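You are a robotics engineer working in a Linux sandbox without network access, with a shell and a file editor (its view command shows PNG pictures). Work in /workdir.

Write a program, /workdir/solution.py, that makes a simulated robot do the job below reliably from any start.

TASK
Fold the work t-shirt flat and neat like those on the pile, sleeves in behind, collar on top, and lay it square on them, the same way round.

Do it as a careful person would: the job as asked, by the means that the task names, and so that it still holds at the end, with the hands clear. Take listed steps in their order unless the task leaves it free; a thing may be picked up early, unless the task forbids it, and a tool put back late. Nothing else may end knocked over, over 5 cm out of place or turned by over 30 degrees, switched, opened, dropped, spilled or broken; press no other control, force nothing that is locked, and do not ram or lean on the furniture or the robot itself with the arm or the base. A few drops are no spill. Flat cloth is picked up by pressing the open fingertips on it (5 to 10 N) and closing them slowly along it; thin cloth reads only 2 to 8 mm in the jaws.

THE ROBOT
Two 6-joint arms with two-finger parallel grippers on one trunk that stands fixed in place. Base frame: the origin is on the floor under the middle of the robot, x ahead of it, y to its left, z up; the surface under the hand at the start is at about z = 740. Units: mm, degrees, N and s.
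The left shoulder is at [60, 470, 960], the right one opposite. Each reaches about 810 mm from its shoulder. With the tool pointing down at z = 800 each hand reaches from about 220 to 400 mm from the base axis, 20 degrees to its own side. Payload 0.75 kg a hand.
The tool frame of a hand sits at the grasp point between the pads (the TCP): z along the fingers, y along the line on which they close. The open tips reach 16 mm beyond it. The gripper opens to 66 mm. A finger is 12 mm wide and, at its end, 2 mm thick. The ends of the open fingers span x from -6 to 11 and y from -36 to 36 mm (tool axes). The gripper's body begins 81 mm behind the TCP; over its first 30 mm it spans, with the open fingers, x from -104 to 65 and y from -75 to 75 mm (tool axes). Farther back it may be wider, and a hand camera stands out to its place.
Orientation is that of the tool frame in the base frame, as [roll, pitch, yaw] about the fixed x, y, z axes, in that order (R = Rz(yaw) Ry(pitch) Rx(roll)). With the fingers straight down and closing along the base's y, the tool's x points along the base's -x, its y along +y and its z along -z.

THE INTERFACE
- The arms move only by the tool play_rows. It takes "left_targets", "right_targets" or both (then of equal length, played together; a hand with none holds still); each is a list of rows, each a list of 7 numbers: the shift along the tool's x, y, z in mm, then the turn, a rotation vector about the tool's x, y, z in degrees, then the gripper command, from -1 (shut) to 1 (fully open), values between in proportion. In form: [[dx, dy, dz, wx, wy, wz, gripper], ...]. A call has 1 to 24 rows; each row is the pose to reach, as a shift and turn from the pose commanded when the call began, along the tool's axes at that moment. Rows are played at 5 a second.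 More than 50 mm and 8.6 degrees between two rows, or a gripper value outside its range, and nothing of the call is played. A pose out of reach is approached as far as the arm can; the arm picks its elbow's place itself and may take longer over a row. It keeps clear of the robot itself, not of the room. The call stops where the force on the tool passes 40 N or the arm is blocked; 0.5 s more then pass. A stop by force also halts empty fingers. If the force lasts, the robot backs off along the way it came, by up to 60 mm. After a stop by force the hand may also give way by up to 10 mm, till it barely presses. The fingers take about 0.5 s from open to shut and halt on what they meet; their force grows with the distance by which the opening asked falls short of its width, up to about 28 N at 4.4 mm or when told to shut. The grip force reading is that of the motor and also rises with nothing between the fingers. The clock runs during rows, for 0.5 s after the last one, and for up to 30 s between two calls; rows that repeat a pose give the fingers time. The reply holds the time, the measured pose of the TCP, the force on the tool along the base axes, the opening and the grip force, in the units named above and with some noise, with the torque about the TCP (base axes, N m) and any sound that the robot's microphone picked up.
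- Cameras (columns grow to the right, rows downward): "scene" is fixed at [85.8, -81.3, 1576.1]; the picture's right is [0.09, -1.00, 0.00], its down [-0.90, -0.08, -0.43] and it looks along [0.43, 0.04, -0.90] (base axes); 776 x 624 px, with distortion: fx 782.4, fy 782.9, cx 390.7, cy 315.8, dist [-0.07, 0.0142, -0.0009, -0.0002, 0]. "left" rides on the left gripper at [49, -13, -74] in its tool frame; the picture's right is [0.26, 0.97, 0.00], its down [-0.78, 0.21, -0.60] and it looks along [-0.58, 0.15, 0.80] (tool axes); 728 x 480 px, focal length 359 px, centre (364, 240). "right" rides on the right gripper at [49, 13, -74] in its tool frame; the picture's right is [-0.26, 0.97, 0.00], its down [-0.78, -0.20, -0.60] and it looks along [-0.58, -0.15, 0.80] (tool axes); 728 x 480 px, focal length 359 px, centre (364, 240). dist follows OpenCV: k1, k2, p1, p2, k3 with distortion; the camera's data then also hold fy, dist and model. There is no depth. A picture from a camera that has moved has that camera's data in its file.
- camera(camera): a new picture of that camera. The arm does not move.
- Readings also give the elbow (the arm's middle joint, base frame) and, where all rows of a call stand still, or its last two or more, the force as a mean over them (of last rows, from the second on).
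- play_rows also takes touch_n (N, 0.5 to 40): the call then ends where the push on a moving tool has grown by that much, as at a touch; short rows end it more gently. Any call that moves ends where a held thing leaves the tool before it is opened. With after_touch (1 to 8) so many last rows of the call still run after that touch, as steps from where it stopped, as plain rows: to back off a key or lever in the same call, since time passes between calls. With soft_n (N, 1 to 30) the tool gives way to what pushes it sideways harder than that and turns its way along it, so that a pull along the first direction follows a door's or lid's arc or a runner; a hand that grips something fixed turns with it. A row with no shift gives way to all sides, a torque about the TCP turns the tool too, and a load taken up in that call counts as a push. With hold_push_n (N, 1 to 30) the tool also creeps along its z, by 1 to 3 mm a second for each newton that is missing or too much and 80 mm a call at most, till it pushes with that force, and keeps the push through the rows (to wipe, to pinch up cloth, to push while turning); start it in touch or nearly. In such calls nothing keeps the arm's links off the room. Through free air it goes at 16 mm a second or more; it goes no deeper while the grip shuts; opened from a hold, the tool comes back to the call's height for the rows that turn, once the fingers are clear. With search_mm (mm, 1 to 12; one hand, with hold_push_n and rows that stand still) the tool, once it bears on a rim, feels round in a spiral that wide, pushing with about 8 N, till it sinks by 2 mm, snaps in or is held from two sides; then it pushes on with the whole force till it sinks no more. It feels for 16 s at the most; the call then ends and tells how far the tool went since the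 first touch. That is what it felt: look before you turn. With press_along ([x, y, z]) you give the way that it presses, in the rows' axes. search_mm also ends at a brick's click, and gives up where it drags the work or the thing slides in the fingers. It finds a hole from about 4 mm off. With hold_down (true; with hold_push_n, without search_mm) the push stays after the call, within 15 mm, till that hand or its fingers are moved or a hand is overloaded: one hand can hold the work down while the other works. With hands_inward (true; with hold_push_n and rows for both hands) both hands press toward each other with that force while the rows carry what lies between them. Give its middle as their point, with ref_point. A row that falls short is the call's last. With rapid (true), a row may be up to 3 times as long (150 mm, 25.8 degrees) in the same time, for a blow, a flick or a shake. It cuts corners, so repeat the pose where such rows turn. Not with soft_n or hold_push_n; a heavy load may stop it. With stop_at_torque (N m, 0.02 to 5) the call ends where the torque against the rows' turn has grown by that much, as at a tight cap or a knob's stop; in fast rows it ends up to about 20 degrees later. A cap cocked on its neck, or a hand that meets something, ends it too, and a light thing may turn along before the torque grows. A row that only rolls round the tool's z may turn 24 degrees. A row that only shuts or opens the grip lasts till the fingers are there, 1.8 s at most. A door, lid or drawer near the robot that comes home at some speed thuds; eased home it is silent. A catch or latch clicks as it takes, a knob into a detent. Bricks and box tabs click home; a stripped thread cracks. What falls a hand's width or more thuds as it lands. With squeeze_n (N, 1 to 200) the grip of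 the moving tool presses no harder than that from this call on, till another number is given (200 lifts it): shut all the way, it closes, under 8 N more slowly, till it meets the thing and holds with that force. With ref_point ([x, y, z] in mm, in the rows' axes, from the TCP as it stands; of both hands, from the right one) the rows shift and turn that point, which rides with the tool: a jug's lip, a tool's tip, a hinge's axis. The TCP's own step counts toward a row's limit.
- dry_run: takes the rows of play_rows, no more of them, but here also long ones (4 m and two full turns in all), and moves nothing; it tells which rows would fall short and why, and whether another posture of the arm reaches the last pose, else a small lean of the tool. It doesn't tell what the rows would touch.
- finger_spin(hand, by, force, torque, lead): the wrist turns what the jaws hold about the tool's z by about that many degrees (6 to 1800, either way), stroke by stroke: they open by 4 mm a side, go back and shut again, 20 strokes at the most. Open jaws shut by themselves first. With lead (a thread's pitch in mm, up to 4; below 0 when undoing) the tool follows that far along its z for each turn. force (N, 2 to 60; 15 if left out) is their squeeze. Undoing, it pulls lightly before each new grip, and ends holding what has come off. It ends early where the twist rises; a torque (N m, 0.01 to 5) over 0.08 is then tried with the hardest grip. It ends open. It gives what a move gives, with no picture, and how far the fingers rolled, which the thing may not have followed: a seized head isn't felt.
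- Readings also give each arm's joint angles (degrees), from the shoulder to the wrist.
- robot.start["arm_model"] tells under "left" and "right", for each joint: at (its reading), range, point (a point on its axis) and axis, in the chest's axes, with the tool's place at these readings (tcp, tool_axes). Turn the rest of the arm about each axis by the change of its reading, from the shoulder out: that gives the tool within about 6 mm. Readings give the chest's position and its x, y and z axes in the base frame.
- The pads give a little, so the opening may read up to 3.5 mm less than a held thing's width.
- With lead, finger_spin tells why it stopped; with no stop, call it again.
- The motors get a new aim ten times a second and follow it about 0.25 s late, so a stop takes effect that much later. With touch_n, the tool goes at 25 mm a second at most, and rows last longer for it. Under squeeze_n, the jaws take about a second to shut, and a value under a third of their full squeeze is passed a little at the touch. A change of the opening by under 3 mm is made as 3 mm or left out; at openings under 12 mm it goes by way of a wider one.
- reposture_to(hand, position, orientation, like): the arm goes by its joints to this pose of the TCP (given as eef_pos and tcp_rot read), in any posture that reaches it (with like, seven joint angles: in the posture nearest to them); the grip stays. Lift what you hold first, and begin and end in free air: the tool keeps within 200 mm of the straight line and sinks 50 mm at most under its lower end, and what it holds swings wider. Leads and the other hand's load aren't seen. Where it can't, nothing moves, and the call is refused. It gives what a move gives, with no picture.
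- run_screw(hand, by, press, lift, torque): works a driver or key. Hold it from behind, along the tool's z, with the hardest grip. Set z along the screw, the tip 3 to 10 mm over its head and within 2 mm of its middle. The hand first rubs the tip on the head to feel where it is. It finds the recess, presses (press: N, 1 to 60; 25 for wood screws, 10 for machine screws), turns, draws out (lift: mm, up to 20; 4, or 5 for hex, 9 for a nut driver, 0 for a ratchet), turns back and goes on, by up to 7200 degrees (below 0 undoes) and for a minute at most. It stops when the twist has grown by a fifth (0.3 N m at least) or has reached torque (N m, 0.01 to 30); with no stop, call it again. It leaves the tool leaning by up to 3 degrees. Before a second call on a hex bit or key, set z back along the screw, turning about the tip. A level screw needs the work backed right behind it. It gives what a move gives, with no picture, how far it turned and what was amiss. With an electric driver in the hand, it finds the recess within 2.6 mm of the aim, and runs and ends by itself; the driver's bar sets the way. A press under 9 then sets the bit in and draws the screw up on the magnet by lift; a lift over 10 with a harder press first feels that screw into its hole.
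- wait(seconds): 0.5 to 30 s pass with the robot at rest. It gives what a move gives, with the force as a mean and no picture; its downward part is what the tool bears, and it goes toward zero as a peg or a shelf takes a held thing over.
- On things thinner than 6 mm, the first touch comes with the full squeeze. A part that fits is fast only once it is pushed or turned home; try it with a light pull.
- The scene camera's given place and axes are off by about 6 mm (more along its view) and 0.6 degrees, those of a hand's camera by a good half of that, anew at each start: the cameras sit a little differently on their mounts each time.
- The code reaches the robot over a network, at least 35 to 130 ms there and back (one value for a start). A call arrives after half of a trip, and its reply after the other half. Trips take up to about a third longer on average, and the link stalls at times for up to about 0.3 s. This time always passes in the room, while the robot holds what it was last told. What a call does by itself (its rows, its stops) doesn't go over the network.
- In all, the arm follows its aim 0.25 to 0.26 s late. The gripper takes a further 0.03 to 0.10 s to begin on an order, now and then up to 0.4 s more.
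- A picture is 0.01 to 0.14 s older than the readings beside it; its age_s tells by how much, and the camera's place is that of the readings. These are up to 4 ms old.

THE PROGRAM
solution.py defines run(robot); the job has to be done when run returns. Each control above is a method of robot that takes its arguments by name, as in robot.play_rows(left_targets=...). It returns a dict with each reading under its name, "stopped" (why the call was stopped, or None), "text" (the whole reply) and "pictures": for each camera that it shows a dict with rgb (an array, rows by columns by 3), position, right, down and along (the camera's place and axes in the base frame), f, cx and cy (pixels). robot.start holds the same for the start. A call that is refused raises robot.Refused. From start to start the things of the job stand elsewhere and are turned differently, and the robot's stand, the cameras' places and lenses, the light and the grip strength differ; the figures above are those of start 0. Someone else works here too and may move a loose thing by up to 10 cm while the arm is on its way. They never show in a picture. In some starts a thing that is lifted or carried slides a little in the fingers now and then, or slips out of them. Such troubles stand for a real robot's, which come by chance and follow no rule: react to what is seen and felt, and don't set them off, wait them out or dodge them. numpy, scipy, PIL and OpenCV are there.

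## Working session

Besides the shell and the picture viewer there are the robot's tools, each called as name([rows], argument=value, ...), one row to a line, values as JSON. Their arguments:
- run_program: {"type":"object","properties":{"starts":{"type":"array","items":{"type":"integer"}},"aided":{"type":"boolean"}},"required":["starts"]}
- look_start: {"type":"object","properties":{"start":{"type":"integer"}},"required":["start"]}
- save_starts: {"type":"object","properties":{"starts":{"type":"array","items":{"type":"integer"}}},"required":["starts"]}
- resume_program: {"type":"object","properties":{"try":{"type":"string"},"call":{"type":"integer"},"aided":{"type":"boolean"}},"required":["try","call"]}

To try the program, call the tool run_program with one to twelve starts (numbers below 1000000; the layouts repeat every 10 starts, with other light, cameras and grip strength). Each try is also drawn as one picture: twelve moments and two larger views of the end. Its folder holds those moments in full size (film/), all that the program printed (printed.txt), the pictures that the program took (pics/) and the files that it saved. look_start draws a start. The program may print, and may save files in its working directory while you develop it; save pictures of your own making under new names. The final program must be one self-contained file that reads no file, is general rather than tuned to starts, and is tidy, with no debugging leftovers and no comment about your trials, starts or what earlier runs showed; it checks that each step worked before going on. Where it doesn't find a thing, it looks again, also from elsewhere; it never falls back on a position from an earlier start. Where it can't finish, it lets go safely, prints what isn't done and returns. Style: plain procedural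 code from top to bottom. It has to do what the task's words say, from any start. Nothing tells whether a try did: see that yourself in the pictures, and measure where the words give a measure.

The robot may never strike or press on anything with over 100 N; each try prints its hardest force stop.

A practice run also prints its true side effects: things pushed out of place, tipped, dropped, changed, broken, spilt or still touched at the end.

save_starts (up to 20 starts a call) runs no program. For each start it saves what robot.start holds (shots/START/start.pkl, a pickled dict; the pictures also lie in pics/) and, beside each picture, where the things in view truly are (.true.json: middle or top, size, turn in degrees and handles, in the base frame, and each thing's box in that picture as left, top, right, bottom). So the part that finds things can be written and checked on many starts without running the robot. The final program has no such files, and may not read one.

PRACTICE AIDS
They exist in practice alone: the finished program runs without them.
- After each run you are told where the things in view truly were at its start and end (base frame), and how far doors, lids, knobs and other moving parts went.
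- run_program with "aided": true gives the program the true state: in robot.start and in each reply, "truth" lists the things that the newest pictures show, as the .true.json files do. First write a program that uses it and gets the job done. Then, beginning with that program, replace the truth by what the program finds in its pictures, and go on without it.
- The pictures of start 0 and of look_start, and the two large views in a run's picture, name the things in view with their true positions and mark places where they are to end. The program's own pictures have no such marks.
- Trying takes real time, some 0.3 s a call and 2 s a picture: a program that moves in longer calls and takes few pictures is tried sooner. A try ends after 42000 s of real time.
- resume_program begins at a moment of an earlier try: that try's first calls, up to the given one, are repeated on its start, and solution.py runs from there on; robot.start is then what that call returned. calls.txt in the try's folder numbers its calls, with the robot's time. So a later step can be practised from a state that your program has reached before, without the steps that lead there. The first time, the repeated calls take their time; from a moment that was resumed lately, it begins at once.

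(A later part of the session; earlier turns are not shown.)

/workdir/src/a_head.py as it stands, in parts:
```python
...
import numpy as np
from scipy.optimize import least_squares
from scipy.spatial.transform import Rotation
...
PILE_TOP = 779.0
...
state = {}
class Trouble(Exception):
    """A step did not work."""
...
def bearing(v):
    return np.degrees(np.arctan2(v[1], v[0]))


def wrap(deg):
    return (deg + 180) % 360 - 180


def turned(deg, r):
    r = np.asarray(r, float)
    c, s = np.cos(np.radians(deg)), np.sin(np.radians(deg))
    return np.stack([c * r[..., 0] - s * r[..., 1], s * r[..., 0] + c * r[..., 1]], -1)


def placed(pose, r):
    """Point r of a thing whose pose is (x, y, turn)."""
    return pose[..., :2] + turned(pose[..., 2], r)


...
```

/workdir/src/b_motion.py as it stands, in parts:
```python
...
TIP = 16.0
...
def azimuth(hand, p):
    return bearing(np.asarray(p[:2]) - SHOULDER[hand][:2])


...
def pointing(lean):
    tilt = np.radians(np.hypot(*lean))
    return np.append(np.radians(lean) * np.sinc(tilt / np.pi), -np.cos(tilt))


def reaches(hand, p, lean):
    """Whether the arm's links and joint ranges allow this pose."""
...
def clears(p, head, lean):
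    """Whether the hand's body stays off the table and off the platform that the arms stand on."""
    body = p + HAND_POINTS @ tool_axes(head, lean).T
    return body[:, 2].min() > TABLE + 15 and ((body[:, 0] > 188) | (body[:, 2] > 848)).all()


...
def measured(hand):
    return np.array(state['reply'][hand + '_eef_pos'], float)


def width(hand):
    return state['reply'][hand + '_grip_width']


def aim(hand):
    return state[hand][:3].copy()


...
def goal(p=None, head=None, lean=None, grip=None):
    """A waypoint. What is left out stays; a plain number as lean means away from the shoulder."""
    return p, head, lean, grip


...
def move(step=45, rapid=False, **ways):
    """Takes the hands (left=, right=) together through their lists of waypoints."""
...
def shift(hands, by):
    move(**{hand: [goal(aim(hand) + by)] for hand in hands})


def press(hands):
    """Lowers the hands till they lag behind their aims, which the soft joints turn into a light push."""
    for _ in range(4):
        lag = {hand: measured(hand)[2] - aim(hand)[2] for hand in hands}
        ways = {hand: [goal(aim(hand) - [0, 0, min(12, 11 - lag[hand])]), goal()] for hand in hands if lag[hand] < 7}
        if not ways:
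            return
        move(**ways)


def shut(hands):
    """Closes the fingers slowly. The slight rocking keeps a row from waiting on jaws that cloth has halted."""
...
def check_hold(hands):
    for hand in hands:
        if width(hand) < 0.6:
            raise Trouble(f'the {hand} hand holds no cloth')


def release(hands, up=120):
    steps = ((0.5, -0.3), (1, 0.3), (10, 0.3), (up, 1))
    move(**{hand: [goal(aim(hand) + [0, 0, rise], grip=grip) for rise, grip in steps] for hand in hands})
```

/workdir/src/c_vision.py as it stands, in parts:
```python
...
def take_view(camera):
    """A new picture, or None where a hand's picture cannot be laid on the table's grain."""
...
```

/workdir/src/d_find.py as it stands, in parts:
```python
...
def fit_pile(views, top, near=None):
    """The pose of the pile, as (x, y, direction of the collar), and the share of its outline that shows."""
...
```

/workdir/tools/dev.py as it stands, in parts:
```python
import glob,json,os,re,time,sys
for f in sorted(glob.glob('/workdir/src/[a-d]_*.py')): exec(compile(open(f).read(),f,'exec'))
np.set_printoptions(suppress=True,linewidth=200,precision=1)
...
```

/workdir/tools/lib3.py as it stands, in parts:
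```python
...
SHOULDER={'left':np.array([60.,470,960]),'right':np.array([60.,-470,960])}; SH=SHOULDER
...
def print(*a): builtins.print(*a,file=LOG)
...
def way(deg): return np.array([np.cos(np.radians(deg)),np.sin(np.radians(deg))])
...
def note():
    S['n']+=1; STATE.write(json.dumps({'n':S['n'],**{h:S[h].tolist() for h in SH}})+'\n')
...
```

View /workdir/pics/m.png

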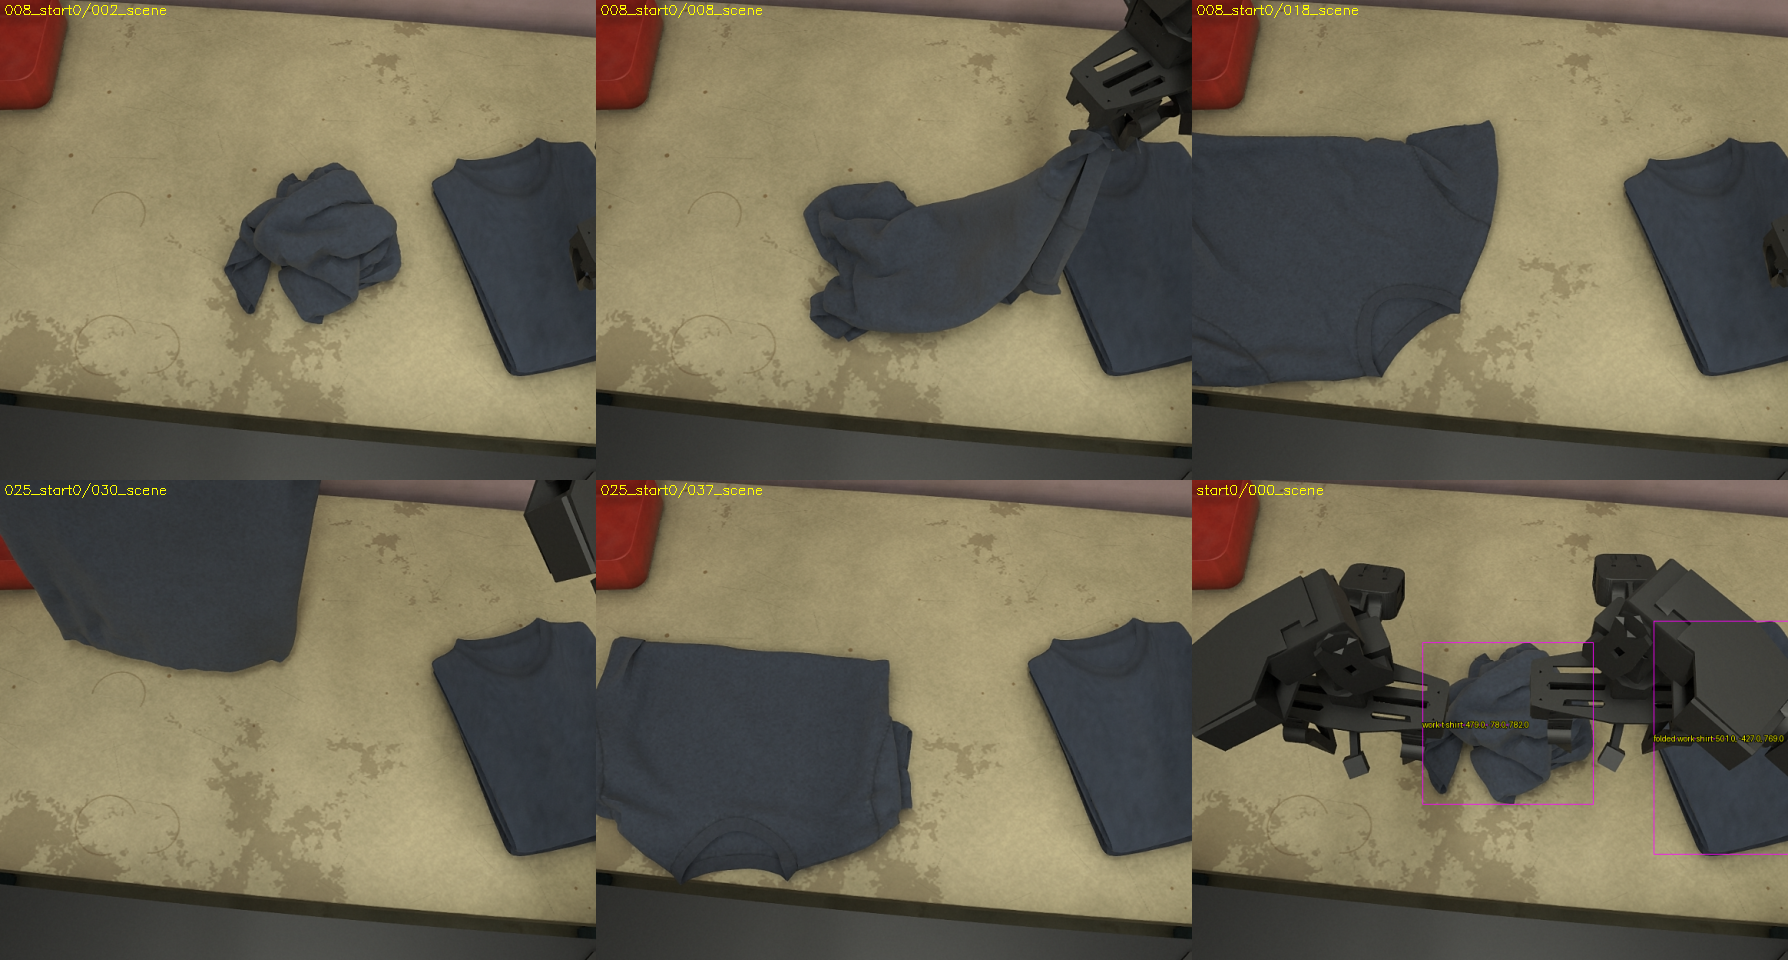

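```bash
cd /workdir; cat > src/e_hands.py <<'EOF'


# ---------------------------------------------------------------- looking and pinching

# From here a hand, rolled right round, looks down on the table and leaves the scene camera's view free.
LOOKOUT = {'left': (np.array([380.0, 260, 1320]), 168, 40), 'right': (np.array([400.0, -420, 1330]), -168, 38)}


def look(aside=(0, 0, 0)):
    """Views of the table from the scene camera and from both empty hands."""
    ways = {hand: [goal(p + aside, azimuth(hand, p + aside) + roll, lean, 1), goal(), goal()]
            for hand, (p, roll, lean) in LOOKOUT.items()}
    move(rapid=True, **ways)
    return [view for view in map(take_view, ('scene', 'left', 'right')) if view]


def reading_error(hand):
    """How far the fingertips are shifted and turned from where they are read, as the hand's camera tells."""
    view = take_view(hand)
    if view is None:
        note('no registration', hand)  #D
        return np.zeros(3), np.zeros(3)
    tip = measured(hand) + TIP * pointing(state[hand][4:6])
    turn = view['change'][:3]
    error = view['position'] + Rotation.from_rotvec(turn, degrees=True).apply(tip - view['read_at']) - tip
    note('reading error', hand, error, turn)  #D
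    return error, turn


def pinch_pose(hand, xy, heading, level=TABLE):
    """The pose nearest to upright and to this heading in which both fingertips get to the place, or None."""
    out = azimuth(hand, xy)
    for cost in range(0, 100, 3):
        for swing in range(-cost, cost + 1, 3):
            for tilt in {cost - abs(swing), abs(swing) - cost}:
                head = out + wrap(heading + swing - out)
                lean = tilt * way(head)
                p = at(xy, level) - TIP * pointing(lean)
                if abs(tilt) <= 42 and abs(head - out) < 165 and reaches(hand, p + at(8 * way(out), 0), lean) \
                        and reaches(hand, p + [0, 0, 50], lean) and clears(p, head, lean):
                    return p, head, lean
    return None


def pinch(poses, opening=1):
    """Presses the open fingertips on the cloth at the given poses, closes them and lifts a little."""
    move(rapid=True, **{hand: [goal(p + [0, 0, 200], head, lean, opening)] for hand, (p, head, lean) in poses.items()})
    move(**{hand: [goal(p + [0, 0, 150], lean=lean), goal(), goal()] for hand, (p, _, lean) in poses.items()})
    places, ways = {}, {}
    for hand, (p, head, lean) in poses.items():
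        error, turn = reading_error(hand)
        lean = lean + [turn[1], -turn[0]]
        places[hand] = poses[hand][0] + TIP * (pointing(poses[hand][2]) - pointing(lean)) - error
        ways[hand] = [goal(places[hand] + [0, 0, rise], head - turn[2], lean) for rise in (70, 35, 35)]
    move(**ways)
    move(step=15, **{hand: [goal(at((p + aim(hand) - measured(hand))[:2], p[2] - 6)), goal()]
                     for hand, p in places.items()})
    press(poses)
    for hand in poses:  #D
        note('pinch', hand, 'miss', measured(hand) - places[hand])  #D
    shut(poses)
    shift(poses, [0, 0, 45])
    check_hold(poses)


def let_go():
    """Lowers whatever cloth is held onto the table, opens both hands and raises them."""
    for hand in HANDS:
        try:
            if state[hand][6] < -0.9 and width(hand) > 0.6 and aim(hand)[2] > 900:
                move(**{hand: [goal(at(np.maximum(aim(hand)[:2], [330, -600]), 860), lean=0)]})
            release([hand])
        except Trouble:
            continue
EOF
cat > src/f_pile.py <<'EOF'


# ---------------------------------------------------------------- sliding the pile
# Both hands must reach it for the last fold, so it is slid nearer, and back again afterwards.

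PILE_HALF = np.array([186.0, 143.0])
PILE_CORNERS = PILE_HALF * [[1, 1], [-1, 1], [-1, -1], [1, -1]]
GYRATION = 122.0
PUSH_LEAN = 25

# Pushes square on a side of the pile, in its own frame: point of contact, direction, travel of its middle.
PUSHES = np.array([[*((along * way(side + 90) - way(side)) * PILE_HALF), side, travel]
                   for side in (0, 90, 180, -90) for along in (-0.72, -0.5, -0.3, -0.13, 0, 0.13, 0.3, 0.5, 0.72)
                   for travel in (12, 22, 35, 50, 70, 95, 125, 160)])


def slid(pose, push, share=1.0):
    """The pile's pose after this share of a push."""
    travel = push[..., 3] * share
    turn = np.degrees(-turned(-push[..., 2], push[..., :2])[..., 1] * travel / GYRATION ** 2)
    chord = turned(push[..., 2] + turn / 2, [1, 0]) * (travel * np.sinc(turn / 360))[..., None]
    return at(placed(pose, chord), pose[..., 2] + turn)


def distance(pose, target):
    return np.hypot(np.linalg.norm(pose[..., :2] - target[:2], axis=-1), 3 * wrap(pose[..., 2] - target[2]))


def next_push(pose, target, y_limit):
    """The first of the cheapest run of pushes that takes the pile to the target, by a beam search."""
    pushes = PUSHES[np.abs(slid(np.zeros(3), PUSHES)[:, 2]) < 46]
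    corners = placed(pose, PILE_CORNERS)
    x_limit, y_limit = min(200, corners[:, 0].min() - 3), max(y_limit, corners[:, 1].max() + 3)
    beam, first, spent, best = pose[None], None, np.zeros(1), (np.inf, None)
    for _ in range(6):
        fine = True
        for share in (0, 0.5, 1):
            poses = slid(beam[:, None], pushes[None], share)
            ahead = turned(poses[..., 2] + pushes[:, 2], [1, 0])
            tip = placed(poses, pushes[:, :2]) - (35 if share == 0 else 0) * ahead
            span = np.linalg.norm(tip - 91 * ahead - SHOULDER['right'][:2], axis=-1)
            corners = placed(poses[..., None, :], PILE_CORNERS)
            fine = fine & (span > 200) & (span < 585) & (tip[..., 0] > 235) & (poses[..., 1] > min(-480, pose[1] - 3)) \
                & (tip[..., 0] - 110 * np.maximum(ahead[..., 0], 0) - 70 * np.abs(ahead[..., 1]) > 190) \
                & (corners[..., 0].min(-1) > x_limit) & (corners[..., 1].max(-1) < y_limit)
        cost = spent[:, None] + 10 + 0.03 * pushes[:, 3]
        miss = distance(poses, target)
        total = np.where(fine, np.maximum(miss, 0.3 * miss + 8) + cost, np.inf)
        i, j = np.unravel_index(np.argsort(total, axis=None)[:min(20000, fine.sum())], total.shape)
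        if len(i) == 0:
            break
        kept = np.sort(np.unique(np.round(poses[i, j] / [14, 14, 4]), axis=0, return_index=True)[1])[:400]
        i, j = i[kept], j[kept]
        beam, first, spent = poses[i, j], (j if first is None else first[i]), cost[i, j]
        best = min(best, (total[i[0], j[0]], first[0]))
    if best[1] is None:
        raise Trouble('there is no room to push the pile')
    return pushes[best[1]]


def push_pile(pose, push):
    """Pushes the pile's lowest shirt with the shut fingertips of the right hand, just over the table."""
    poses = slid(pose, push, np.linspace(0, 1, 5))
    tips, ahead = placed(poses, push[:2]), turned(poses[:, 2] + push[2], [1, 0])
    out = azimuth('right', tips[2])
    swing = wrap(bearing(ahead[2]) - out)
    head = out + (swing if abs(swing) < 135 else wrap(swing + 180))

    def tip_at(i, beyond, z):
        lean = PUSH_LEAN * ahead[i]
        return goal(at(tips[i] + beyond * ahead[i], z) - TIP * pointing(lean), head, lean, -1)

    move(rapid=True, right=[goal(at(tips[0] - 60 * ahead[0], 930), head, 0, -1)])
    move(right=[tip_at(0, -38, TABLE + 50), tip_at(0, -38, TABLE + 25)])
    move(step=12, right=[tip_at(0, -38, TABLE + 4), goal()])
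    press(['right'], rounds=2)
    z = np.clip(measured('right')[2] + TIP * pointing(state['right'][4:6])[2], TABLE - 10, TABLE + 12) + 17
    note('push', push, 'tip z', z)  #D
    move(step=25, right=[tip_at(0, -36, z + 8)] + [tip_at(i, 0, z) for i in range(4)]
         + [tip_at(4, 6, z), goal(), tip_at(4, -35, z + 3)])
    move(right=[tip_at(4, -50, 880)])
    return poses[-1]


def see_pile(expected=None, top=PILE_TOP):
    """Finds the pile, looking from other places too if need be. Gives the views."""
    for aside in ((0, 0, 0), (30, 70, -30), (-20, -70, -30)):
        views = look(aside)
        pose, score = fit_pile(views, top, expected)
        note('pile', pose, score)  #D
        if score > 0.4:
            state['pile'] = pose
            return views
    raise Trouble('the pile was not found')


def slide_pile(target, y_limit, good, top=PILE_TOP):
    """Pushes the pile toward the target, keeping it right of y_limit, until good(its pose)."""
    for _ in range(12):
        if good(state['pile']):
            return
        state['pile'] = push_pile(state['pile'], next_push(state['pile'], target, y_limit))
        note('pile expected', state['pile'])  #D
        see_pile(state['pile'], top)
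    if not good(state['pile']):
        raise Trouble('the pile did not slide to its place')
EOF
python3 - <<'EOF'
import re
s=open('/workdir/src/b_motion.py').read()
s=s.replace('''def press(hands):
    """Lowers the hands till they lag behind their aims, which the soft joints turn into a light push."""
    for _ in range(4):''','''def press(hands, rounds=4):
    """Lowers the hands till they lag behind their aims, which the soft joints turn into a light push."""
    for _ in range(rounds):''')
open('/workdir/src/b_motion.py','w').write(s)
s=open('/workdir/tools/dev.py').read()
s=s.replace("[a-d]_*.py","[a-y]_*.py")+"\ndef note(*a): pass\ndef trace_move(*a): pass\ndef checkpoint(*a): pass\n"
open('/workdir/tools/dev.py','w').write(s)
EOF
cat > /tmp/t.py <<'EOF'
exec(open('/workdir/tools/dev.py').read())
H=np.array([(501,-427,21),(399,-268,10),(399,-308,16),(491,-438,-12),(452,-245,10),(385,-465,3),(403,-433,-8),(405,-367,-13),(411,-416,12),(455,-424,-10)],float)
rng=np.random.default_rng(0)
def go(p,t,yl,tol):
    n=0
    while distance(p,t)>tol and n<9:
        try: a=next_push(p,t,yl)
        except Trouble: return p,99
        p=slid(p,a)+rng.normal(size=3)*[5,5,2.5]; n+=1
    return p,n
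for W in [(450,-300,-48),(450,-295,-60),(430,-290,-60),(430,-280,-72)]:
    W=np.array(W,float); out=[]; t=time.time()
    for h in H:
        p=h.copy(); n0=0
        over=placed(p,PILE_CORNERS)[:,1].max()+185
        if over>15: p,n0=go(p,h-[0,over,0],0,25)
        p,n1=go(p,W,-40,22); p,n2=go(p,h,100,30); out.append((n0,n1,n2))
    print(W,placed(W,PILE_CORNERS).round().tolist(),out,np.sum(out,0),round(time.time()-t))
EOF
python3 /tmp/t.py
```

```text
[ 450. -300.  -48.] [[681.0, -343.0], [432.0, -66.0], [219.0, -257.0], [468.0, -534.0]] [(0, 9, 9), (1, 9, 9), (1, 5, 9), (0, 9, 9), (9, 9, 9), (0, 9, 1), (0, 2, 9), (0, 9, 9), (0, 7, 9), (0, 9, 9)] [11 77 82] 91
[ 450. -295.  -60.] [[667.0, -385.0], [481.0, -62.0], [233.0, -205.0], [419.0, -528.0]] [(0, 9, 9), (1, 9, 9), (1, 9, 9), (0, 9, 9), (2, 9, 9), (0, 9, 9), (0, 9, 9), (0, 9, 9), (0, 9, 9), (0, 9, 9)] [ 4 90 90] 104
[ 430. -290.  -60.] [[647.0, -380.0], [461.0, -57.0], [213.0, -200.0], [399.0, -523.0]] [(0, 9, 9), (1, 9, 9), (1, 9, 9), (0, 9, 9), (9, 9, 9), (0, 9, 3), (0, 9, 9), (0, 9, 9), (0, 6, 9), (0, 9, 9)] [11 87 84] 104
[ 430. -280.  -72.] [[623.0, -413.0], [509.0, -59.0], [237.0, -147.0], [351.0, -501.0]] [(0, 9, 9), (1, 5, 9), (2, 6, 9), (0, 9, 9), (2, 9, 9), (0, 9, 1), (0, 9, 1), (0, 5, 9), (0, 9, 9), (0, 9, 9)] [ 5 79 74] 88
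```

```bash
cd /workdir; python3 - <<'EOF'
s=open('/workdir/src/f_pile.py').read()
s=s.replace('''        cost = spent[:, None] + 10 + 0.03 * pushes[:, 3]
        miss = distance(poses, target)
        total = np.where(fine, np.maximum(miss, 0.3 * miss + 8) + cost, np.inf)
''','''        cost = spent[:, None] + 4 + 0.02 * pushes[:, 3]
        miss = distance(poses, target)
        total = np.where(fine, np.maximum(miss, 0.2 * miss + 11) + cost, np.inf)
''').replace('''        best = min(best, (total[i[0], j[0]], first[0]))
''','''        best = min(best, (total[i[0], j[0]], first[0]))
        if miss[i[0], j[0]] < 15:
            break
''')
open('/workdir/src/f_pile.py','w').write(s)
EOF
cat > /tmp/t.py <<'EOF'
exec(open('/workdir/tools/dev.py').read())
H=np.array([(501,-427,21),(399,-268,10),(399,-308,16),(491,-438,-12),(452,-245,10),(385,-465,3),(403,-433,-8),(405,-367,-13),(411,-416,12),(455,-424,-10)],float)
rng=np.random.default_rng(0)
def go(p,t,yl,tol,v=False):
    n=0
    while distance(p,t)>tol and n<9:
        try: a=next_push(p,t,yl)
        except Trouble: return p,99
        p=slid(p,a)+rng.normal(size=3)*[4,4,1.5]; n+=1
        if v: print(a,p)
    return p,n
go(H[0],np.array([450,-295,-60.]),-40,22,True)
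go(np.array([450,-295,-60.]),H[0],100,30,True)
for W in [(450,-300,-48),(440,-295,-60)]:
    W=np.array(W,float); out=[]; t=time.time()
    for h in H:
        p=h.copy(); n0=0
        over=placed(p,PILE_CORNERS)[:,1].max()+185
        if over>15: p,n0=go(p,h-[0,over,0],0,25)
        p,n1=go(p,W,-40,22); p,n2=go(p,h,100,30); out.append((n0,n1,n2))
    print(W,placed(W,PILE_CORNERS).round().tolist(),out,np.sum(out,0),round(time.time()-t))
EOF
python3 /tmp/t.py
```

```text
[  -0. -143.   90.  160.] [ 444.2 -278.2   22. ]
[ 55.8 143.  -90.  160. ] [ 457.7 -437.4  -11.9]
[ 24.2 143.  -90.   35. ] [ 454.8 -467.6  -16.2]
[ -93. -143.   90.  125.] [ 525.6 -374.8  -60.9]
[ 186. -103.  180.   12.] [ 510.9 -365.   -67.5]
[ 186. -103.  180.   22.] [ 501.2 -346.3  -76.7]
[-186.    18.6    0.    22. ] [ 507.6 -363.6  -78.5]
[186.   42.9 180.   95. ] [ 481.6 -276.9  -62.2]
[-186.   -42.9    0.    12. ] [ 491.  -287.   -61.4]
[-186.    42.9    0.    95. ] [ 482.  -384.5  -75.4]
[-186. -103.    0.   95.] [ 529.4 -463.2  -37.9]
[ 133.9 -143.    90.    22. ] [ 543.3 -443.8  -26.1]
[-133.9  143.   -90.    35. ] [ 530.5 -477.6   -6.9]
[  55.8 -143.    90.    70. ] [ 535.7 -412.9   10.5]
[-133.9  143.   -90.    12. ] [ 543.9 -421.4   17. ]
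[ -24.2 -143.    90.    12. ] [ 539.2 -404.1   18.9]
[-24.2 143.  -90.   12. ] [ 550.4 -410.1   20.5]
[ -0. 143. -90.  12.] [ 549.8 -421.4   21.5]
[ 450. -300.  -48.] [[681.0, -343.0], [432.0, -66.0], [219.0, -257.0], [468.0, -534.0]] [(0, 9, 9), (1, 7, 9), (3, 9, 9), (0, 9, 9), (5, 9, 9), (0, 9, 2), (0, 3, 9), (0, 9, 2), (0, 6, 9), (0, 9, 9)] [ 9 79 76] 81
[ 440. -295.  -60.] [[657.0, -385.0], [471.0, -62.0], [223.0, -205.0], [409.0, -528.0]] [(0, 9, 9), (1, 7, 9), (2, 9, 9), (0, 9, 9), (2, 9, 9), (0, 9, 9), (0, 9, 1), (0, 8, 9), (0, 9, 9), (0, 9, 8)] [ 5 87 81] 83
```

```bash
cd /workdir; python3 - <<'EOF'
s=open('/workdir/src/f_pile.py').read()
a=s.index('def distance('); b=s.index('def push_pile(')
s=s[:a]+'''def can_push(poses, pushes, y_limit):
    """Whether the right hand has reach and room for the pushes, and the pile keeps off the platform and the shirt."""
    fine = True
    for share in (0, 0.5, 1):
        now = slid(poses, pushes, share)
        ahead = turned(now[..., 2] + pushes[..., 2], [1, 0])
        tip = placed(now, pushes[..., :2]) - (38 if share == 0 else 0) * ahead
        span = np.linalg.norm(tip - 91 * ahead - SHOULDER['right'][:2], axis=-1)
        nearest = tip[..., 0] - 110 * np.maximum(ahead[..., 0], 0) - 70 * np.abs(ahead[..., 1])
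        fine = fine & (span > 200) & (span < 585) & (tip[..., 0] > 235) & (nearest > 190) \\
            & (now[..., 0] - extent(now, 0) > np.minimum(195, poses[..., 0] - extent(poses, 0) - 3)) \\
            & (now[..., 1] + extent(now, 90) < np.maximum(y_limit, poses[..., 1] + extent(poses, 90) + 3))
    return fine


def extent(poses, direction):
    """How far the pile reaches from its middle in this direction."""
    return np.abs(turned(direction - poses[..., 2], [1, 0])) @ PILE_HALF


def push_planner(good, y_limit):
    """A function that gives the best next push toward the good poses, by value iteration over a grid of poses."""
    low, step, shape = np.array([330.0, -520, -96]), np.array([10.0, 10, 4]), (26, 34, 38)
    grid = low + step * np.moveaxis(np.indices(shape), 0, -1).reshape(-1, 3)
    pushes = PUSHES[np.abs(slid(np.zeros(3), PUSHES)[:, 2]) < 50]
    cost, never = 1 + pushes[:, 3] / 300, 30.0

    def outcomes(poses, pushes):
        cell = np.rint((slid(poses, pushes) - low) / step).astype(int)
        fine = can_push(poses, pushes, y_limit) & ((cell >= 0) & (cell < shape)).all(-1)
        return np.where(fine, np.ravel_multi_index(np.moveaxis(cell, -1, 0), shape, mode='clip'), -1).astype(np.int32)

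    moves, done = np.array([outcomes(grid, push) for push in pushes]), good(grid)
    value = np.append(np.where(done, 0, never), 1000)
    for _ in range(14):
        left = np.where(done, 0, np.minimum(never, np.min([c + value[m] for c, m in zip(cost, moves)], axis=0)))
        value[:-1] = gaussian_filter(left.reshape(shape), 0.65, mode='nearest').ravel()

    def best_push(pose):
        total = cost + value[outcomes(pose, pushes)]
        if total.min() >= never:
            raise Trouble('there is no room to push the pile')
        return pushes[total.argmin()]

    return best_push


'''+s[b:]
a=s.index('def slide_pile(')
s=s[:a]+'''def slide_pile(good, y_limit, top=PILE_TOP):
    """Pushes the pile, keeping it right of y_limit, until good(its pose)."""
    best_push = None if good(state['pile']) else push_planner(good, y_limit)
    for _ in range(12):
        if good(state['pile']):
            return
        expected = push_pile(state['pile'], best_push(state['pile']))
        note('pile expected', expected)  #D
        see_pile(expected, top)
    if not good(state['pile']):
        raise Trouble('the pile did not slide to its place')
'''
s=s.replace("PILE_CORNERS = PILE_HALF * [[1, 1], [-1, 1], [-1, -1], [1, -1]]\n","")
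open('/workdir/src/f_pile.py','w').write(s)
s=open('/workdir/src/a_head.py').read()
s=s.replace("from scipy.optimize","from scipy.ndimage import gaussian_filter\nfrom scipy.optimize")
open('/workdir/src/a_head.py','w').write(s)
EOF
cat > /tmp/t.py <<'EOF'
exec(open('/workdir/tools/dev.py').read())
H=np.array([(501,-427,21),(399,-268,10),(399,-308,16),(491,-438,-12),(452,-245,10),(385,-465,3),(403,-433,-8),(405,-367,-13),(411,-416,12),(455,-424,-10)],float)
rng=np.random.default_rng(0)
def go(p,good,pl,v=False):
    n=0
    while not good(p) and n<12:
        try: a=pl(p)
        except Trouble: return p,99
        p=slid(p,a)+rng.normal(size=3)*[4,4,2]; n+=1
        if v: print(a,p)
    return p,n
YL=-45
def work(p):
    far=lambda h,r:np.linalg.norm(placed(p,r)-SHOULDER[h][:2],axis=-1)
    return (far('left',[-175,-165])<765)&(far('left',[-175,120])<700)&(far('right',[125,120])<630)&(p[...,1]+extent(p,90)<YL)&(p[...,2]>-80)&(placed(p,[-175,-165])[...,0]>210)
t=time.time(); PW=push_planner(work,YL); print(time.time()-t)
clear=lambda p:(p[...,1]+extent(p,90)<-175); PC=push_planner(clear,0)
for h in H:
    home=lambda p:(np.linalg.norm(p[...,:2]-h[:2],axis=-1)<25)&(np.abs(p[...,2]-h[2])<12)
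    PH=push_planner(home,0); out=[]
    for k in range(5):
        p,n0=go(h,clear,PC); p,n1=go(p,work,PW); w=p; p,n2=go(p,home,PH); out.append((n0,n1,n2))
    print(h,out,w)
EOF
python3 /tmp/t.py
```

```text
10.041737794876099
[ 501. -427.   21.] [(0, 7, 12), (0, 10, 12), (0, 5, 12), (0, 12, 12), (0, 12, 12)] [ 489.  -276.8  -61.8]
[ 399. -268.   10.] [(1, 5, 99), (1, 3, 10), (1, 4, 99), (1, 3, 12), (1, 5, 12)] [ 483.2 -286.4  -48.1]
[ 399. -308.   16.] [(1, 11, 12), (1, 12, 12), (1, 5, 12), (1, 5, 12), (1, 4, 12)] [ 467.1 -285.3  -53.1]
[ 491. -438.  -12.] [(0, 10, 12), (0, 12, 12), (0, 12, 11), (0, 7, 12), (0, 5, 12)] [ 490.6 -283.5  -48. ]
[ 452. -245.   10.] [(1, 12, 12), (1, 8, 12), (1, 12, 7), (1, 12, 12), (1, 12, 99)] [ 491.3 -287.   -45.5]
[ 385. -465.    3.] [(0, 8, 99), (0, 12, 1), (0, 9, 12), (0, 4, 12), (0, 8, 12)] [ 459.3 -305.8  -55.7]
[ 403. -433.   -8.] [(0, 1, 12), (0, 2, 12), (0, 3, 12), (0, 3, 12), (0, 3, 12)] [ 477.  -286.7  -53.9]
[ 405. -367.  -13.] [(0, 3, 12), (0, 6, 12), (0, 12, 1), (0, 7, 12), (0, 5, 99)] [ 494.2 -290.9  -55.5]
[ 411. -416.   12.] [(0, 7, 10), (0, 12, 99), (0, 3, 12), (0, 12, 12), (0, 12, 99)] [ 504.5 -282.4  -72.9]
[ 455. -424.  -10.] [(0, 10, 12), (0, 7, 12), (0, 10, 12), (0, 12, 99), (0, 12, 12)] [ 490.9 -288.5  -65.7]
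```

```bash
cd /workdir; cat > /tmp/t.py <<'EOF'
exec(open('/workdir/tools/dev.py').read())
h=np.array([455,-424,-10.])
home=lambda p:(np.linalg.norm(p[...,:2]-h[:2],axis=-1)<25)&(np.abs(p[...,2]-h[2])<12)
PH=push_planner(home,0); V=[c.cell_contents for c in PH.__closure__ if isinstance(c.cell_contents,np.ndarray) and c.cell_contents.size>30000][0][:-1].reshape(26,34,38)
p=np.array([477,-287,-54.])
for i in range(6):
    a=PH(p); p=slid(p,a); print(a,p,V[tuple(np.rint((p-[330,-520,-96])/[10,10,4]).astype(int))])
print(V[::3,::3,21]); print(V[::3,::3,10])
p=np.array([440,-400,-10.]); print(can_push(p,PUSHES,0).reshape(4,9,8).sum(2))
p=np.array([477,-287,-54.]); print(can_push(p,PUSHES,0).reshape(4,9,8).sum(2))
EOF
python3 /tmp/t.py
```

```text
[186.  -42.9 180.   22. ] [ 464.6 -268.8  -57.6] 21.06884139811512
[ 186. -103.  180.   22.] [ 454.3 -249.4  -66.4] 20.359414521659
[-186.    0.    0.   50.] [ 474.4 -295.2  -66.4] 18.326805472130676
[-186.    42.9    0.   160. ] [ 503.1 -451.2  -92.8] 17.272778198213363
[-186. -103.    0.   22.] [ 503.7 -473.1  -84.1] 16.548941021274363
[-186.    0.    0.   12.] [ 505.  -485.1  -84.1] 16.87584632196095
[[ 7.4  7.5  7.5  7.6  7.9  8.1  8.2  8.5  8.5  9.2 20.  30. ]
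 [ 5.5  5.6  5.7  5.8  5.9  6.1  6.1  6.   6.5  7.6 24.8 30. ]
 [ 4.1  4.5  4.9  5.   5.1  5.   4.9  4.8  5.1  7.  23.6 30. ]
 [ 1.6  2.1  2.7  3.4  3.7  3.8  3.7  3.7  3.7  4.5 15.1 29.9]
 [ 1.5  1.4  1.2  0.   0.4  1.6  2.1  2.5  3.2  6.5 17.2 29.9]
 [ 4.   3.6  3.1  2.5  2.   2.2  3.7  4.8  7.8 14.4 26.1 30. ]
 [ 6.6  5.9  5.6  5.5  5.6  6.4  7.6 11.2 18.8 27.5 30.  30. ]
 [14.8 12.3 11.2 10.9 12.  13.7 19.1 26.9 29.7 30.  30.  30. ]
 [28.  25.6 25.3 25.9 26.  28.1 29.7 30.  30.  30.  30.  30. ]]
[[28.8 26.9 25.4 24.6 24.4 24.4 24.2 24.  23.9 26.5 30.  30. ]
 [16.8 13.1 11.3 10.3 10.   9.5  8.9  8.4  8.2 13.  29.9 30. ]
 [ 8.2  6.   5.4  5.4  5.5  5.7  6.1  7.   7.9  8.7 23.1 30. ]
 [ 2.5  1.9  1.9  2.7  3.5  4.8  6.8  9.   9.9 12.4 17.4 29.2]
 [ 4.7  4.   4.   4.5  6.1  8.6 10.1 11.5 14.8 22.4 29.1 30. ]
 [ 7.5  7.3  7.8  9.6 11.5 13.  15.5 20.1 26.8 29.9 30.  30. ]
 [15.8 16.1 17.4 19.9 22.9 24.8 27.9 29.8 30.  30.  30.  30. ]
 [29.1 29.3 29.5 29.8 30.  30.  30.  30.  30.  30.  30.  30. ]
 [30.  30.  30.  30.  30.  30.  30.  30.  30.  30.  30.  30. ]]
[[0 0 0 0 0 0 0 0 0]
 [4 6 7 8 8 8 8 4 0]
 [0 0 0 0 0 0 0 0 0]
 [3 6 8 8 8 5 4 0 0]]
[[0 0 0 8 8 8 8 4 0]
 [6 7 5 5 0 0 0 0 0]
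 [0 0 0 0 0 0 4 5 6]
 [0 0 0 0 0 0 0 0 0]]
```

```bash
cd /workdir; cat > /tmp/t.py <<'EOF'
exec(open('/workdir/tools/dev.py').read())
BACK,GAP,SPAN=map(float,sys.argv[1:4])
def can_push(poses, pushes, y_limit):
    fine = True
    for share in (0, 0.5, 1):
        now = slid(poses, pushes, share)
        ahead = turned(now[..., 2] + pushes[..., 2], [1, 0])
        tip = placed(now, pushes[..., :2]) - (GAP if share == 0 else 0) * ahead
        span = np.linalg.norm(tip - BACK * ahead - SHOULDER['right'][:2], axis=-1)
        nearest = tip[..., 0] - (BACK*.45+70) * np.maximum(ahead[..., 0], 0) - 70 * np.abs(ahead[..., 1])
        fine = fine & (span > 200) & (span < SPAN) & (tip[..., 0] > 235) & (nearest > 190) \
            & (now[..., 0] - extent(now, 0) > np.minimum(195, poses[..., 0] - extent(poses, 0) - 3)) \
            & (now[..., 1] + extent(now, 90) < np.maximum(y_limit, poses[..., 1] + extent(poses, 90) + 3))
    return fine
H=np.array([(501,-427,21),(399,-268,10),(399,-308,16),(491,-438,-12),(452,-245,10),(385,-465,3),(403,-433,-8),(405,-367,-13),(411,-416,12),(455,-424,-10)],float)
rng=np.random.default_rng(0)
def go(p,good,pl,v=False):
    n=0
    while not good(p) and n<12:
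        try: a=pl(p)
        except Trouble: return p,99
        p=slid(p,a)+rng.normal(size=3)*[4,4,2]; n+=1
        if v: print(a,p)
    return p,n
YL=-35
def work(p):
    far=lambda h,r:np.linalg.norm(placed(p,r)-SHOULDER[h][:2],axis=-1)
    return (far('left',[-175,-165])<770)&(far('left',[-175,120])<705)&(far('right',[125,120])<630)&(p[...,1]+extent(p,90)<YL)&(p[...,2]>-80)&(placed(p,[-175,-165])[...,0]>195)
t=time.time(); PW=push_planner(work,YL); print(time.time()-t)
clear=lambda p:(p[...,1]+extent(p,90)<-175); PC=push_planner(clear,0)
for h in H:
    home=lambda p:(np.linalg.norm(p[...,:2]-h[:2],axis=-1)<28)&(np.abs(p[...,2]-h[2])<15)
    PH=push_planner(home,50); out=[]
    for k in range(5):
        p,n0=go(h,clear,PC); p,n1=go(p,work,PW); w=p; p,n2=go(p,home,PH); out.append((n0,n1,n2))
    print(h,out,w)
EOF
python3 /tmp/t.py 55 24 593 > /tmp/a.txt & python3 /tmp/t.py 80 24 593 > /tmp/b.txt; wait; cat /tmp/a.txt /tmp/b.txt
```

```text
9.897364139556885
[ 501. -427.   21.] [(0, 4, 3), (0, 12, 12), (0, 4, 3), (0, 4, 4), (0, 4, 5)] [ 449.1 -280.1  -52.1]
[ 399. -268.   10.] [(1, 3, 6), (1, 2, 9), (1, 2, 7), (1, 3, 10), (1, 5, 6)] [ 465.1 -270.   -46.3]
[ 399. -308.   16.] [(1, 5, 7), (1, 3, 6), (1, 2, 8), (1, 3, 8), (1, 4, 6)] [ 447.8 -295.3  -50.4]
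[ 491. -438.  -12.] [(0, 4, 11), (0, 4, 8), (0, 4, 7), (0, 4, 5), (0, 9, 10)] [ 486.3 -267.   -61.2]
[ 452. -245.   10.] [(1, 3, 3), (1, 3, 6), (1, 3, 6), (1, 3, 12), (1, 3, 8)] [ 462.1 -272.8  -61.3]
[ 385. -465.    3.] [(0, 8, 7), (0, 6, 7), (0, 7, 7), (0, 10, 7), (0, 12, 8)] [ 461.1 -271.   -41.7]
[ 403. -433.   -8.] [(0, 2, 8), (0, 1, 7), (0, 2, 8), (0, 2, 6), (0, 2, 6)] [ 461.1 -282.1  -53.2]
[ 405. -367.  -13.] [(0, 3, 6), (0, 3, 9), (0, 3, 12), (0, 3, 6), (0, 3, 9)] [ 461.7 -290.3  -57.3]
[ 411. -416.   12.] [(0, 4, 6), (0, 3, 12), (0, 3, 8), (0, 3, 6), (0, 3, 9)] [ 459.8 -288.5  -46.7]
[ 455. -424.  -10.] [(0, 3, 6), (0, 2, 7), (0, 3, 6), (0, 2, 6), (0, 2, 5)] [ 465.8 -296.4  -58.9]
9.839838743209839
[ 501. -427.   21.] [(0, 5, 5), (0, 5, 12), (0, 7, 7), (0, 4, 6), (0, 4, 5)] [ 463.1 -290.9  -51.8]
[ 399. -268.   10.] [(1, 2, 8), (1, 3, 12), (1, 3, 10), (1, 5, 9), (1, 3, 12)] [ 466.2 -282.5  -48.7]
[ 399. -308.   16.] [(1, 2, 8), (1, 5, 9), (1, 5, 12), (1, 4, 10), (1, 3, 8)] [ 462.6 -270.9  -43.8]
[ 491. -438.  -12.] [(0, 6, 11), (0, 5, 12), (0, 6, 9), (0, 6, 8), (0, 6, 12)] [ 479.5 -276.6  -61. ]
[ 452. -245.   10.] [(1, 6, 6), (1, 4, 9), (1, 4, 9), (1, 7, 5), (1, 6, 8)] [ 462.  -291.2  -53.3]
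[ 385. -465.    3.] [(0, 12, 12), (0, 8, 8), (0, 6, 8), (0, 11, 10), (0, 6, 12)] [ 471.7 -307.3  -50.2]
[ 403. -433.   -8.] [(0, 2, 12), (0, 2, 12), (0, 3, 12), (0, 2, 12), (0, 2, 9)] [ 457.6 -269.9  -50.3]
[ 405. -367.  -13.] [(0, 4, 12), (0, 3, 12), (0, 3, 12), (0, 2, 8), (0, 8, 9)] [ 442.3 -309.2  -57.5]
[ 411. -416.   12.] [(0, 4, 9), (0, 3, 7), (0, 3, 11), (0, 3, 9), (0, 5, 8)] [ 438.4 -295.3  -58.2]
[ 455. -424.  -10.] [(0, 5, 10), (0, 4, 12), (0, 3, 10), (0, 4, 12), (0, 5, 12)] [ 475.  -279.9  -62.7]
```

```bash
cd /workdir; cat > /tmp/t.py <<'EOF'
exec(open('/workdir/tools/dev.py').read())
BACK,GAP,SPAN,SIG,XMIN=map(float,sys.argv[1:6])
PUSHES = np.array([[*((along * way(side + 90) - way(side)) * PILE_HALF), side, travel]
                   for side in (0, 90, 180, -90) for along in (-0.7, -0.5, -0.3, -0.13, 0, 0.13, 0.3, 0.5, 0.7)
                   for travel in (20, 35, 50, 70, 95, 125, 160, 200)])
def can_push(poses, pushes, y_limit):
    fine = True
    for share in (0, 0.5, 1):
        now = slid(poses, pushes, share)
        ahead = turned(now[..., 2] + pushes[..., 2], [1, 0])
        tip = placed(now, pushes[..., :2]) - (GAP if share == 0 else 0) * ahead
        span = np.linalg.norm(tip - BACK * ahead - SHOULDER['right'][:2], axis=-1)
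        nearest = tip[..., 0] - (BACK*.45+70) * np.maximum(ahead[..., 0], 0) - 70 * np.abs(ahead[..., 1])
        fine = fine & (span > 180) & (span < SPAN) & (tip[..., 0] > 225) & (nearest > 170) \
            & (now[..., 0] - extent(now, 0) > np.minimum(XMIN, poses[..., 0] - extent(poses, 0) - 3)) \
            & (now[..., 1] + extent(now, 90) < np.maximum(y_limit, poses[..., 1] + extent(poses, 90) + 3))
    return fine
def push_planner(good, y_limit):
    low, step, shape = np.array([330.0, -540, -108]), np.array([10.0, 10, 4]), (24, 37, 40)
    grid = low + step * np.moveaxis(np.indices(shape), 0, -1).reshape(-1, 3)
    pushes = PUSHES[np.abs(slid(np.zeros(3), PUSHES)[:, 2]) < 66]
    cost, never = 1 + pushes[:, 3] / 400, 12.0
    def outcomes(poses, pushes):
        cell = np.rint((slid(poses, pushes) - low) / step).astype(int)
        fine = can_push(poses, pushes, y_limit) & ((cell >= 0) & (cell < shape)).all(-1)
        return np.where(fine, np.ravel_multi_index(np.moveaxis(cell, -1, 0), shape, mode='clip'), -1).astype(np.int32)
    key=y_limit
    if key not in CACHE: CACHE[key]=np.array([outcomes(grid, push) for push in pushes])
    moves, done = CACHE[key], good(grid)
    value = np.append(np.where(done, 0, never), 1000)
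    for _ in range(12):
        left = np.where(done, 0, np.minimum(never, np.min([c + value[m] for c, m in zip(cost, moves)], axis=0)))
        value[:-1] = gaussian_filter(left.reshape(shape), SIG, mode='nearest').ravel()
    def best_push(pose):
        total = cost + value[outcomes(pose, pushes)]
        if total.min() >= 100: raise Trouble('there is no room to push the pile')
        return pushes[total.argmin()]
    best_push.V=value[:-1].reshape(shape); best_push.grid=grid
    return best_push
CACHE={}
H=np.array([(501,-427,21),(399,-268,10),(399,-308,16),(491,-438,-12),(452,-245,10),(385,-465,3),(403,-433,-8),(405,-367,-13),(411,-416,12),(455,-424,-10)],float)
rng=np.random.default_rng(0)
def go(p,good,pl,v=False):
    n=0
    while not good(p) and n<12:
        try: a=pl(p)
        except Trouble: return p,99
        p=slid(p,a)+rng.normal(size=3)*[3,3,1.5]; n+=1
        if v: print(a,p)
    return p,n
YL=-35
def work(p):
    far=lambda h,r:np.linalg.norm(placed(p,r)-SHOULDER[h][:2],axis=-1)
    return (far('left',[-175,-165])<770)&(far('left',[-175,120])<705)&(far('right',[125,120])<630)&(p[...,1]+extent(p,90)<YL)&(placed(p,[-175,-165])[...,0]>195)
t=time.time(); PW=push_planner(work,YL); print(time.time()-t)
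clear=lambda p:(p[...,1]+extent(p,90)<-175); PC=push_planner(clear,50)
for h in H:
    home=lambda p:(np.linalg.norm(p[...,:2]-h[:2],axis=-1)<28)&(np.abs(p[...,2]-h[2])<15)
    PH=push_planner(home,50); out=[]
    for k in range(5):
        p,n0=go(h,clear,PC); p,n1=go(p,work,PW); w=p; p,n2=go(p,home,PH); out.append((n0,n1,n2))
    ok=work(PH.grid); i=np.argmin(np.where(ok,PH.V.ravel(),99))
    print(h,out,w,'best',PH.grid[i],PH.V.ravel()[i].round(1))
EOF
python3 /tmp/t.py 55 24 593 .5 190 > /tmp/a.txt & python3 /tmp/t.py 25 24 593 .5 190 > /tmp/b.txt; wait; cat /tmp/a.txt /tmp/b.txt
```

```text
9.918898105621338
[ 501. -427.   21.] [(0, 4, 5), (0, 4, 6), (0, 4, 4), (0, 4, 5), (0, 4, 5)] [ 480.9 -274.4  -49.2] best [ 430. -340.  -56.] 2.9
[ 399. -268.   10.] [(1, 2, 7), (1, 2, 7), (1, 2, 6), (1, 2, 7), (1, 2, 6)] [ 472.7 -302.3  -51.7] best [ 430. -340.  -56.] 4.2
[ 399. -308.   16.] [(1, 3, 5), (1, 2, 7), (1, 3, 6), (1, 2, 6), (1, 3, 9)] [ 477.7 -279.2  -48.4] best [ 430. -340.  -56.] 4.2
[ 491. -438.  -12.] [(0, 99, 99), (0, 7, 7), (0, 4, 99), (0, 3, 9), (0, 3, 7)] [ 472.2 -273.6  -56.7] best [ 430. -290.  -72.] 2.5
[ 452. -245.   10.] [(1, 3, 4), (1, 3, 6), (1, 3, 7), (1, 3, 6), (1, 3, 5)] [ 464.  -277.5  -48.5] best [ 430. -340.  -56.] 2.4
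[ 385. -465.    3.] [(0, 3, 8), (0, 9, 7), (0, 6, 6), (0, 10, 9), (0, 3, 6)] [ 452.4 -275.2  -44.8] best [ 430. -340.  -56.] 4.1
[ 403. -433.   -8.] [(0, 2, 7), (0, 2, 6), (0, 2, 9), (0, 2, 5), (0, 2, 7)] [ 449.4 -270.5  -46. ] best [ 430. -340.  -56.] 3.1
[ 405. -367.  -13.] [(0, 4, 5), (0, 3, 6), (0, 3, 6), (0, 4, 7), (0, 3, 6)] [ 471.3 -289.5  -49.3] best [ 430. -340.  -56.] 3.7
[ 411. -416.   12.] [(0, 1, 5), (0, 2, 6), (0, 1, 5), (0, 1, 5), (0, 1, 9)] [ 454.8 -270.4  -47.9] best [ 430. -340.  -56.] 3.6
[ 455. -424.  -10.] [(0, 2, 12), (0, 3, 5), (0, 2, 8), (0, 2, 4), (0, 2, 6)] [ 453.1 -277.4  -64. ] best [ 420. -280.  -76.] 2.6
9.928972005844116
[ 501. -427.   21.] [(0, 2, 5), (0, 2, 6), (0, 4, 7), (0, 2, 8), (0, 2, 5)] [ 493.1 -282.7  -55.7] best [ 450. -270.  -68.] 2.6
[ 399. -268.   10.] [(1, 2, 6), (1, 3, 4), (1, 2, 4), (1, 2, 10), (1, 2, 5)] [ 470.7 -292.5  -51. ] best [ 440. -290.  -44.] 2.6
[ 399. -308.   16.] [(1, 2, 7), (1, 3, 5), (1, 2, 4), (1, 3, 5), (1, 3, 3)] [ 450.8 -279.3  -56.4] best [ 440. -290.  -44.] 2.6
[ 491. -438.  -12.] [(0, 3, 3), (0, 3, 3), (0, 3, 2), (0, 3, 3), (0, 3, 4)] [ 471.5 -296.8  -54.1] best [ 450. -320.  -52.] 2.4
[ 452. -245.   10.] [(1, 3, 3), (1, 3, 5), (1, 3, 3), (1, 3, 3), (1, 3, 3)] [ 456.4 -284.9  -53.2] best [ 440. -290.  -44.] 2.2
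[ 385. -465.    3.] [(0, 2, 7), (0, 9, 6), (0, 8, 6), (0, 5, 6), (0, 2, 7)] [ 477.7 -274.5  -52.6] best [ 450. -320.  -52.] 2.8
[ 403. -433.   -8.] [(0, 2, 4), (0, 2, 5), (0, 2, 5), (0, 2, 4), (0, 2, 6)] [ 457.9 -276.6  -43.3] best [ 440. -320.  -52.] 2.4
[ 405. -367.  -13.] [(0, 2, 3), (0, 2, 5), (0, 3, 5), (0, 3, 4), (0, 3, 3)] [ 461.3 -300.1  -51.2] best [ 450. -320.  -52.] 1.8
[ 411. -416.   12.] [(0, 1, 4), (0, 1, 4), (0, 2, 5), (0, 1, 4), (0, 1, 4)] [ 452.3 -268.6  -44.4] best [ 440. -290.  -44.] 2.2
[ 455. -424.  -10.] [(0, 2, 2), (0, 3, 2), (0, 2, 2), (0, 2, 2), (0, 2, 2)] [ 445.8 -305.8  -56.1] best [ 450. -320.  -52.] 2.3
```

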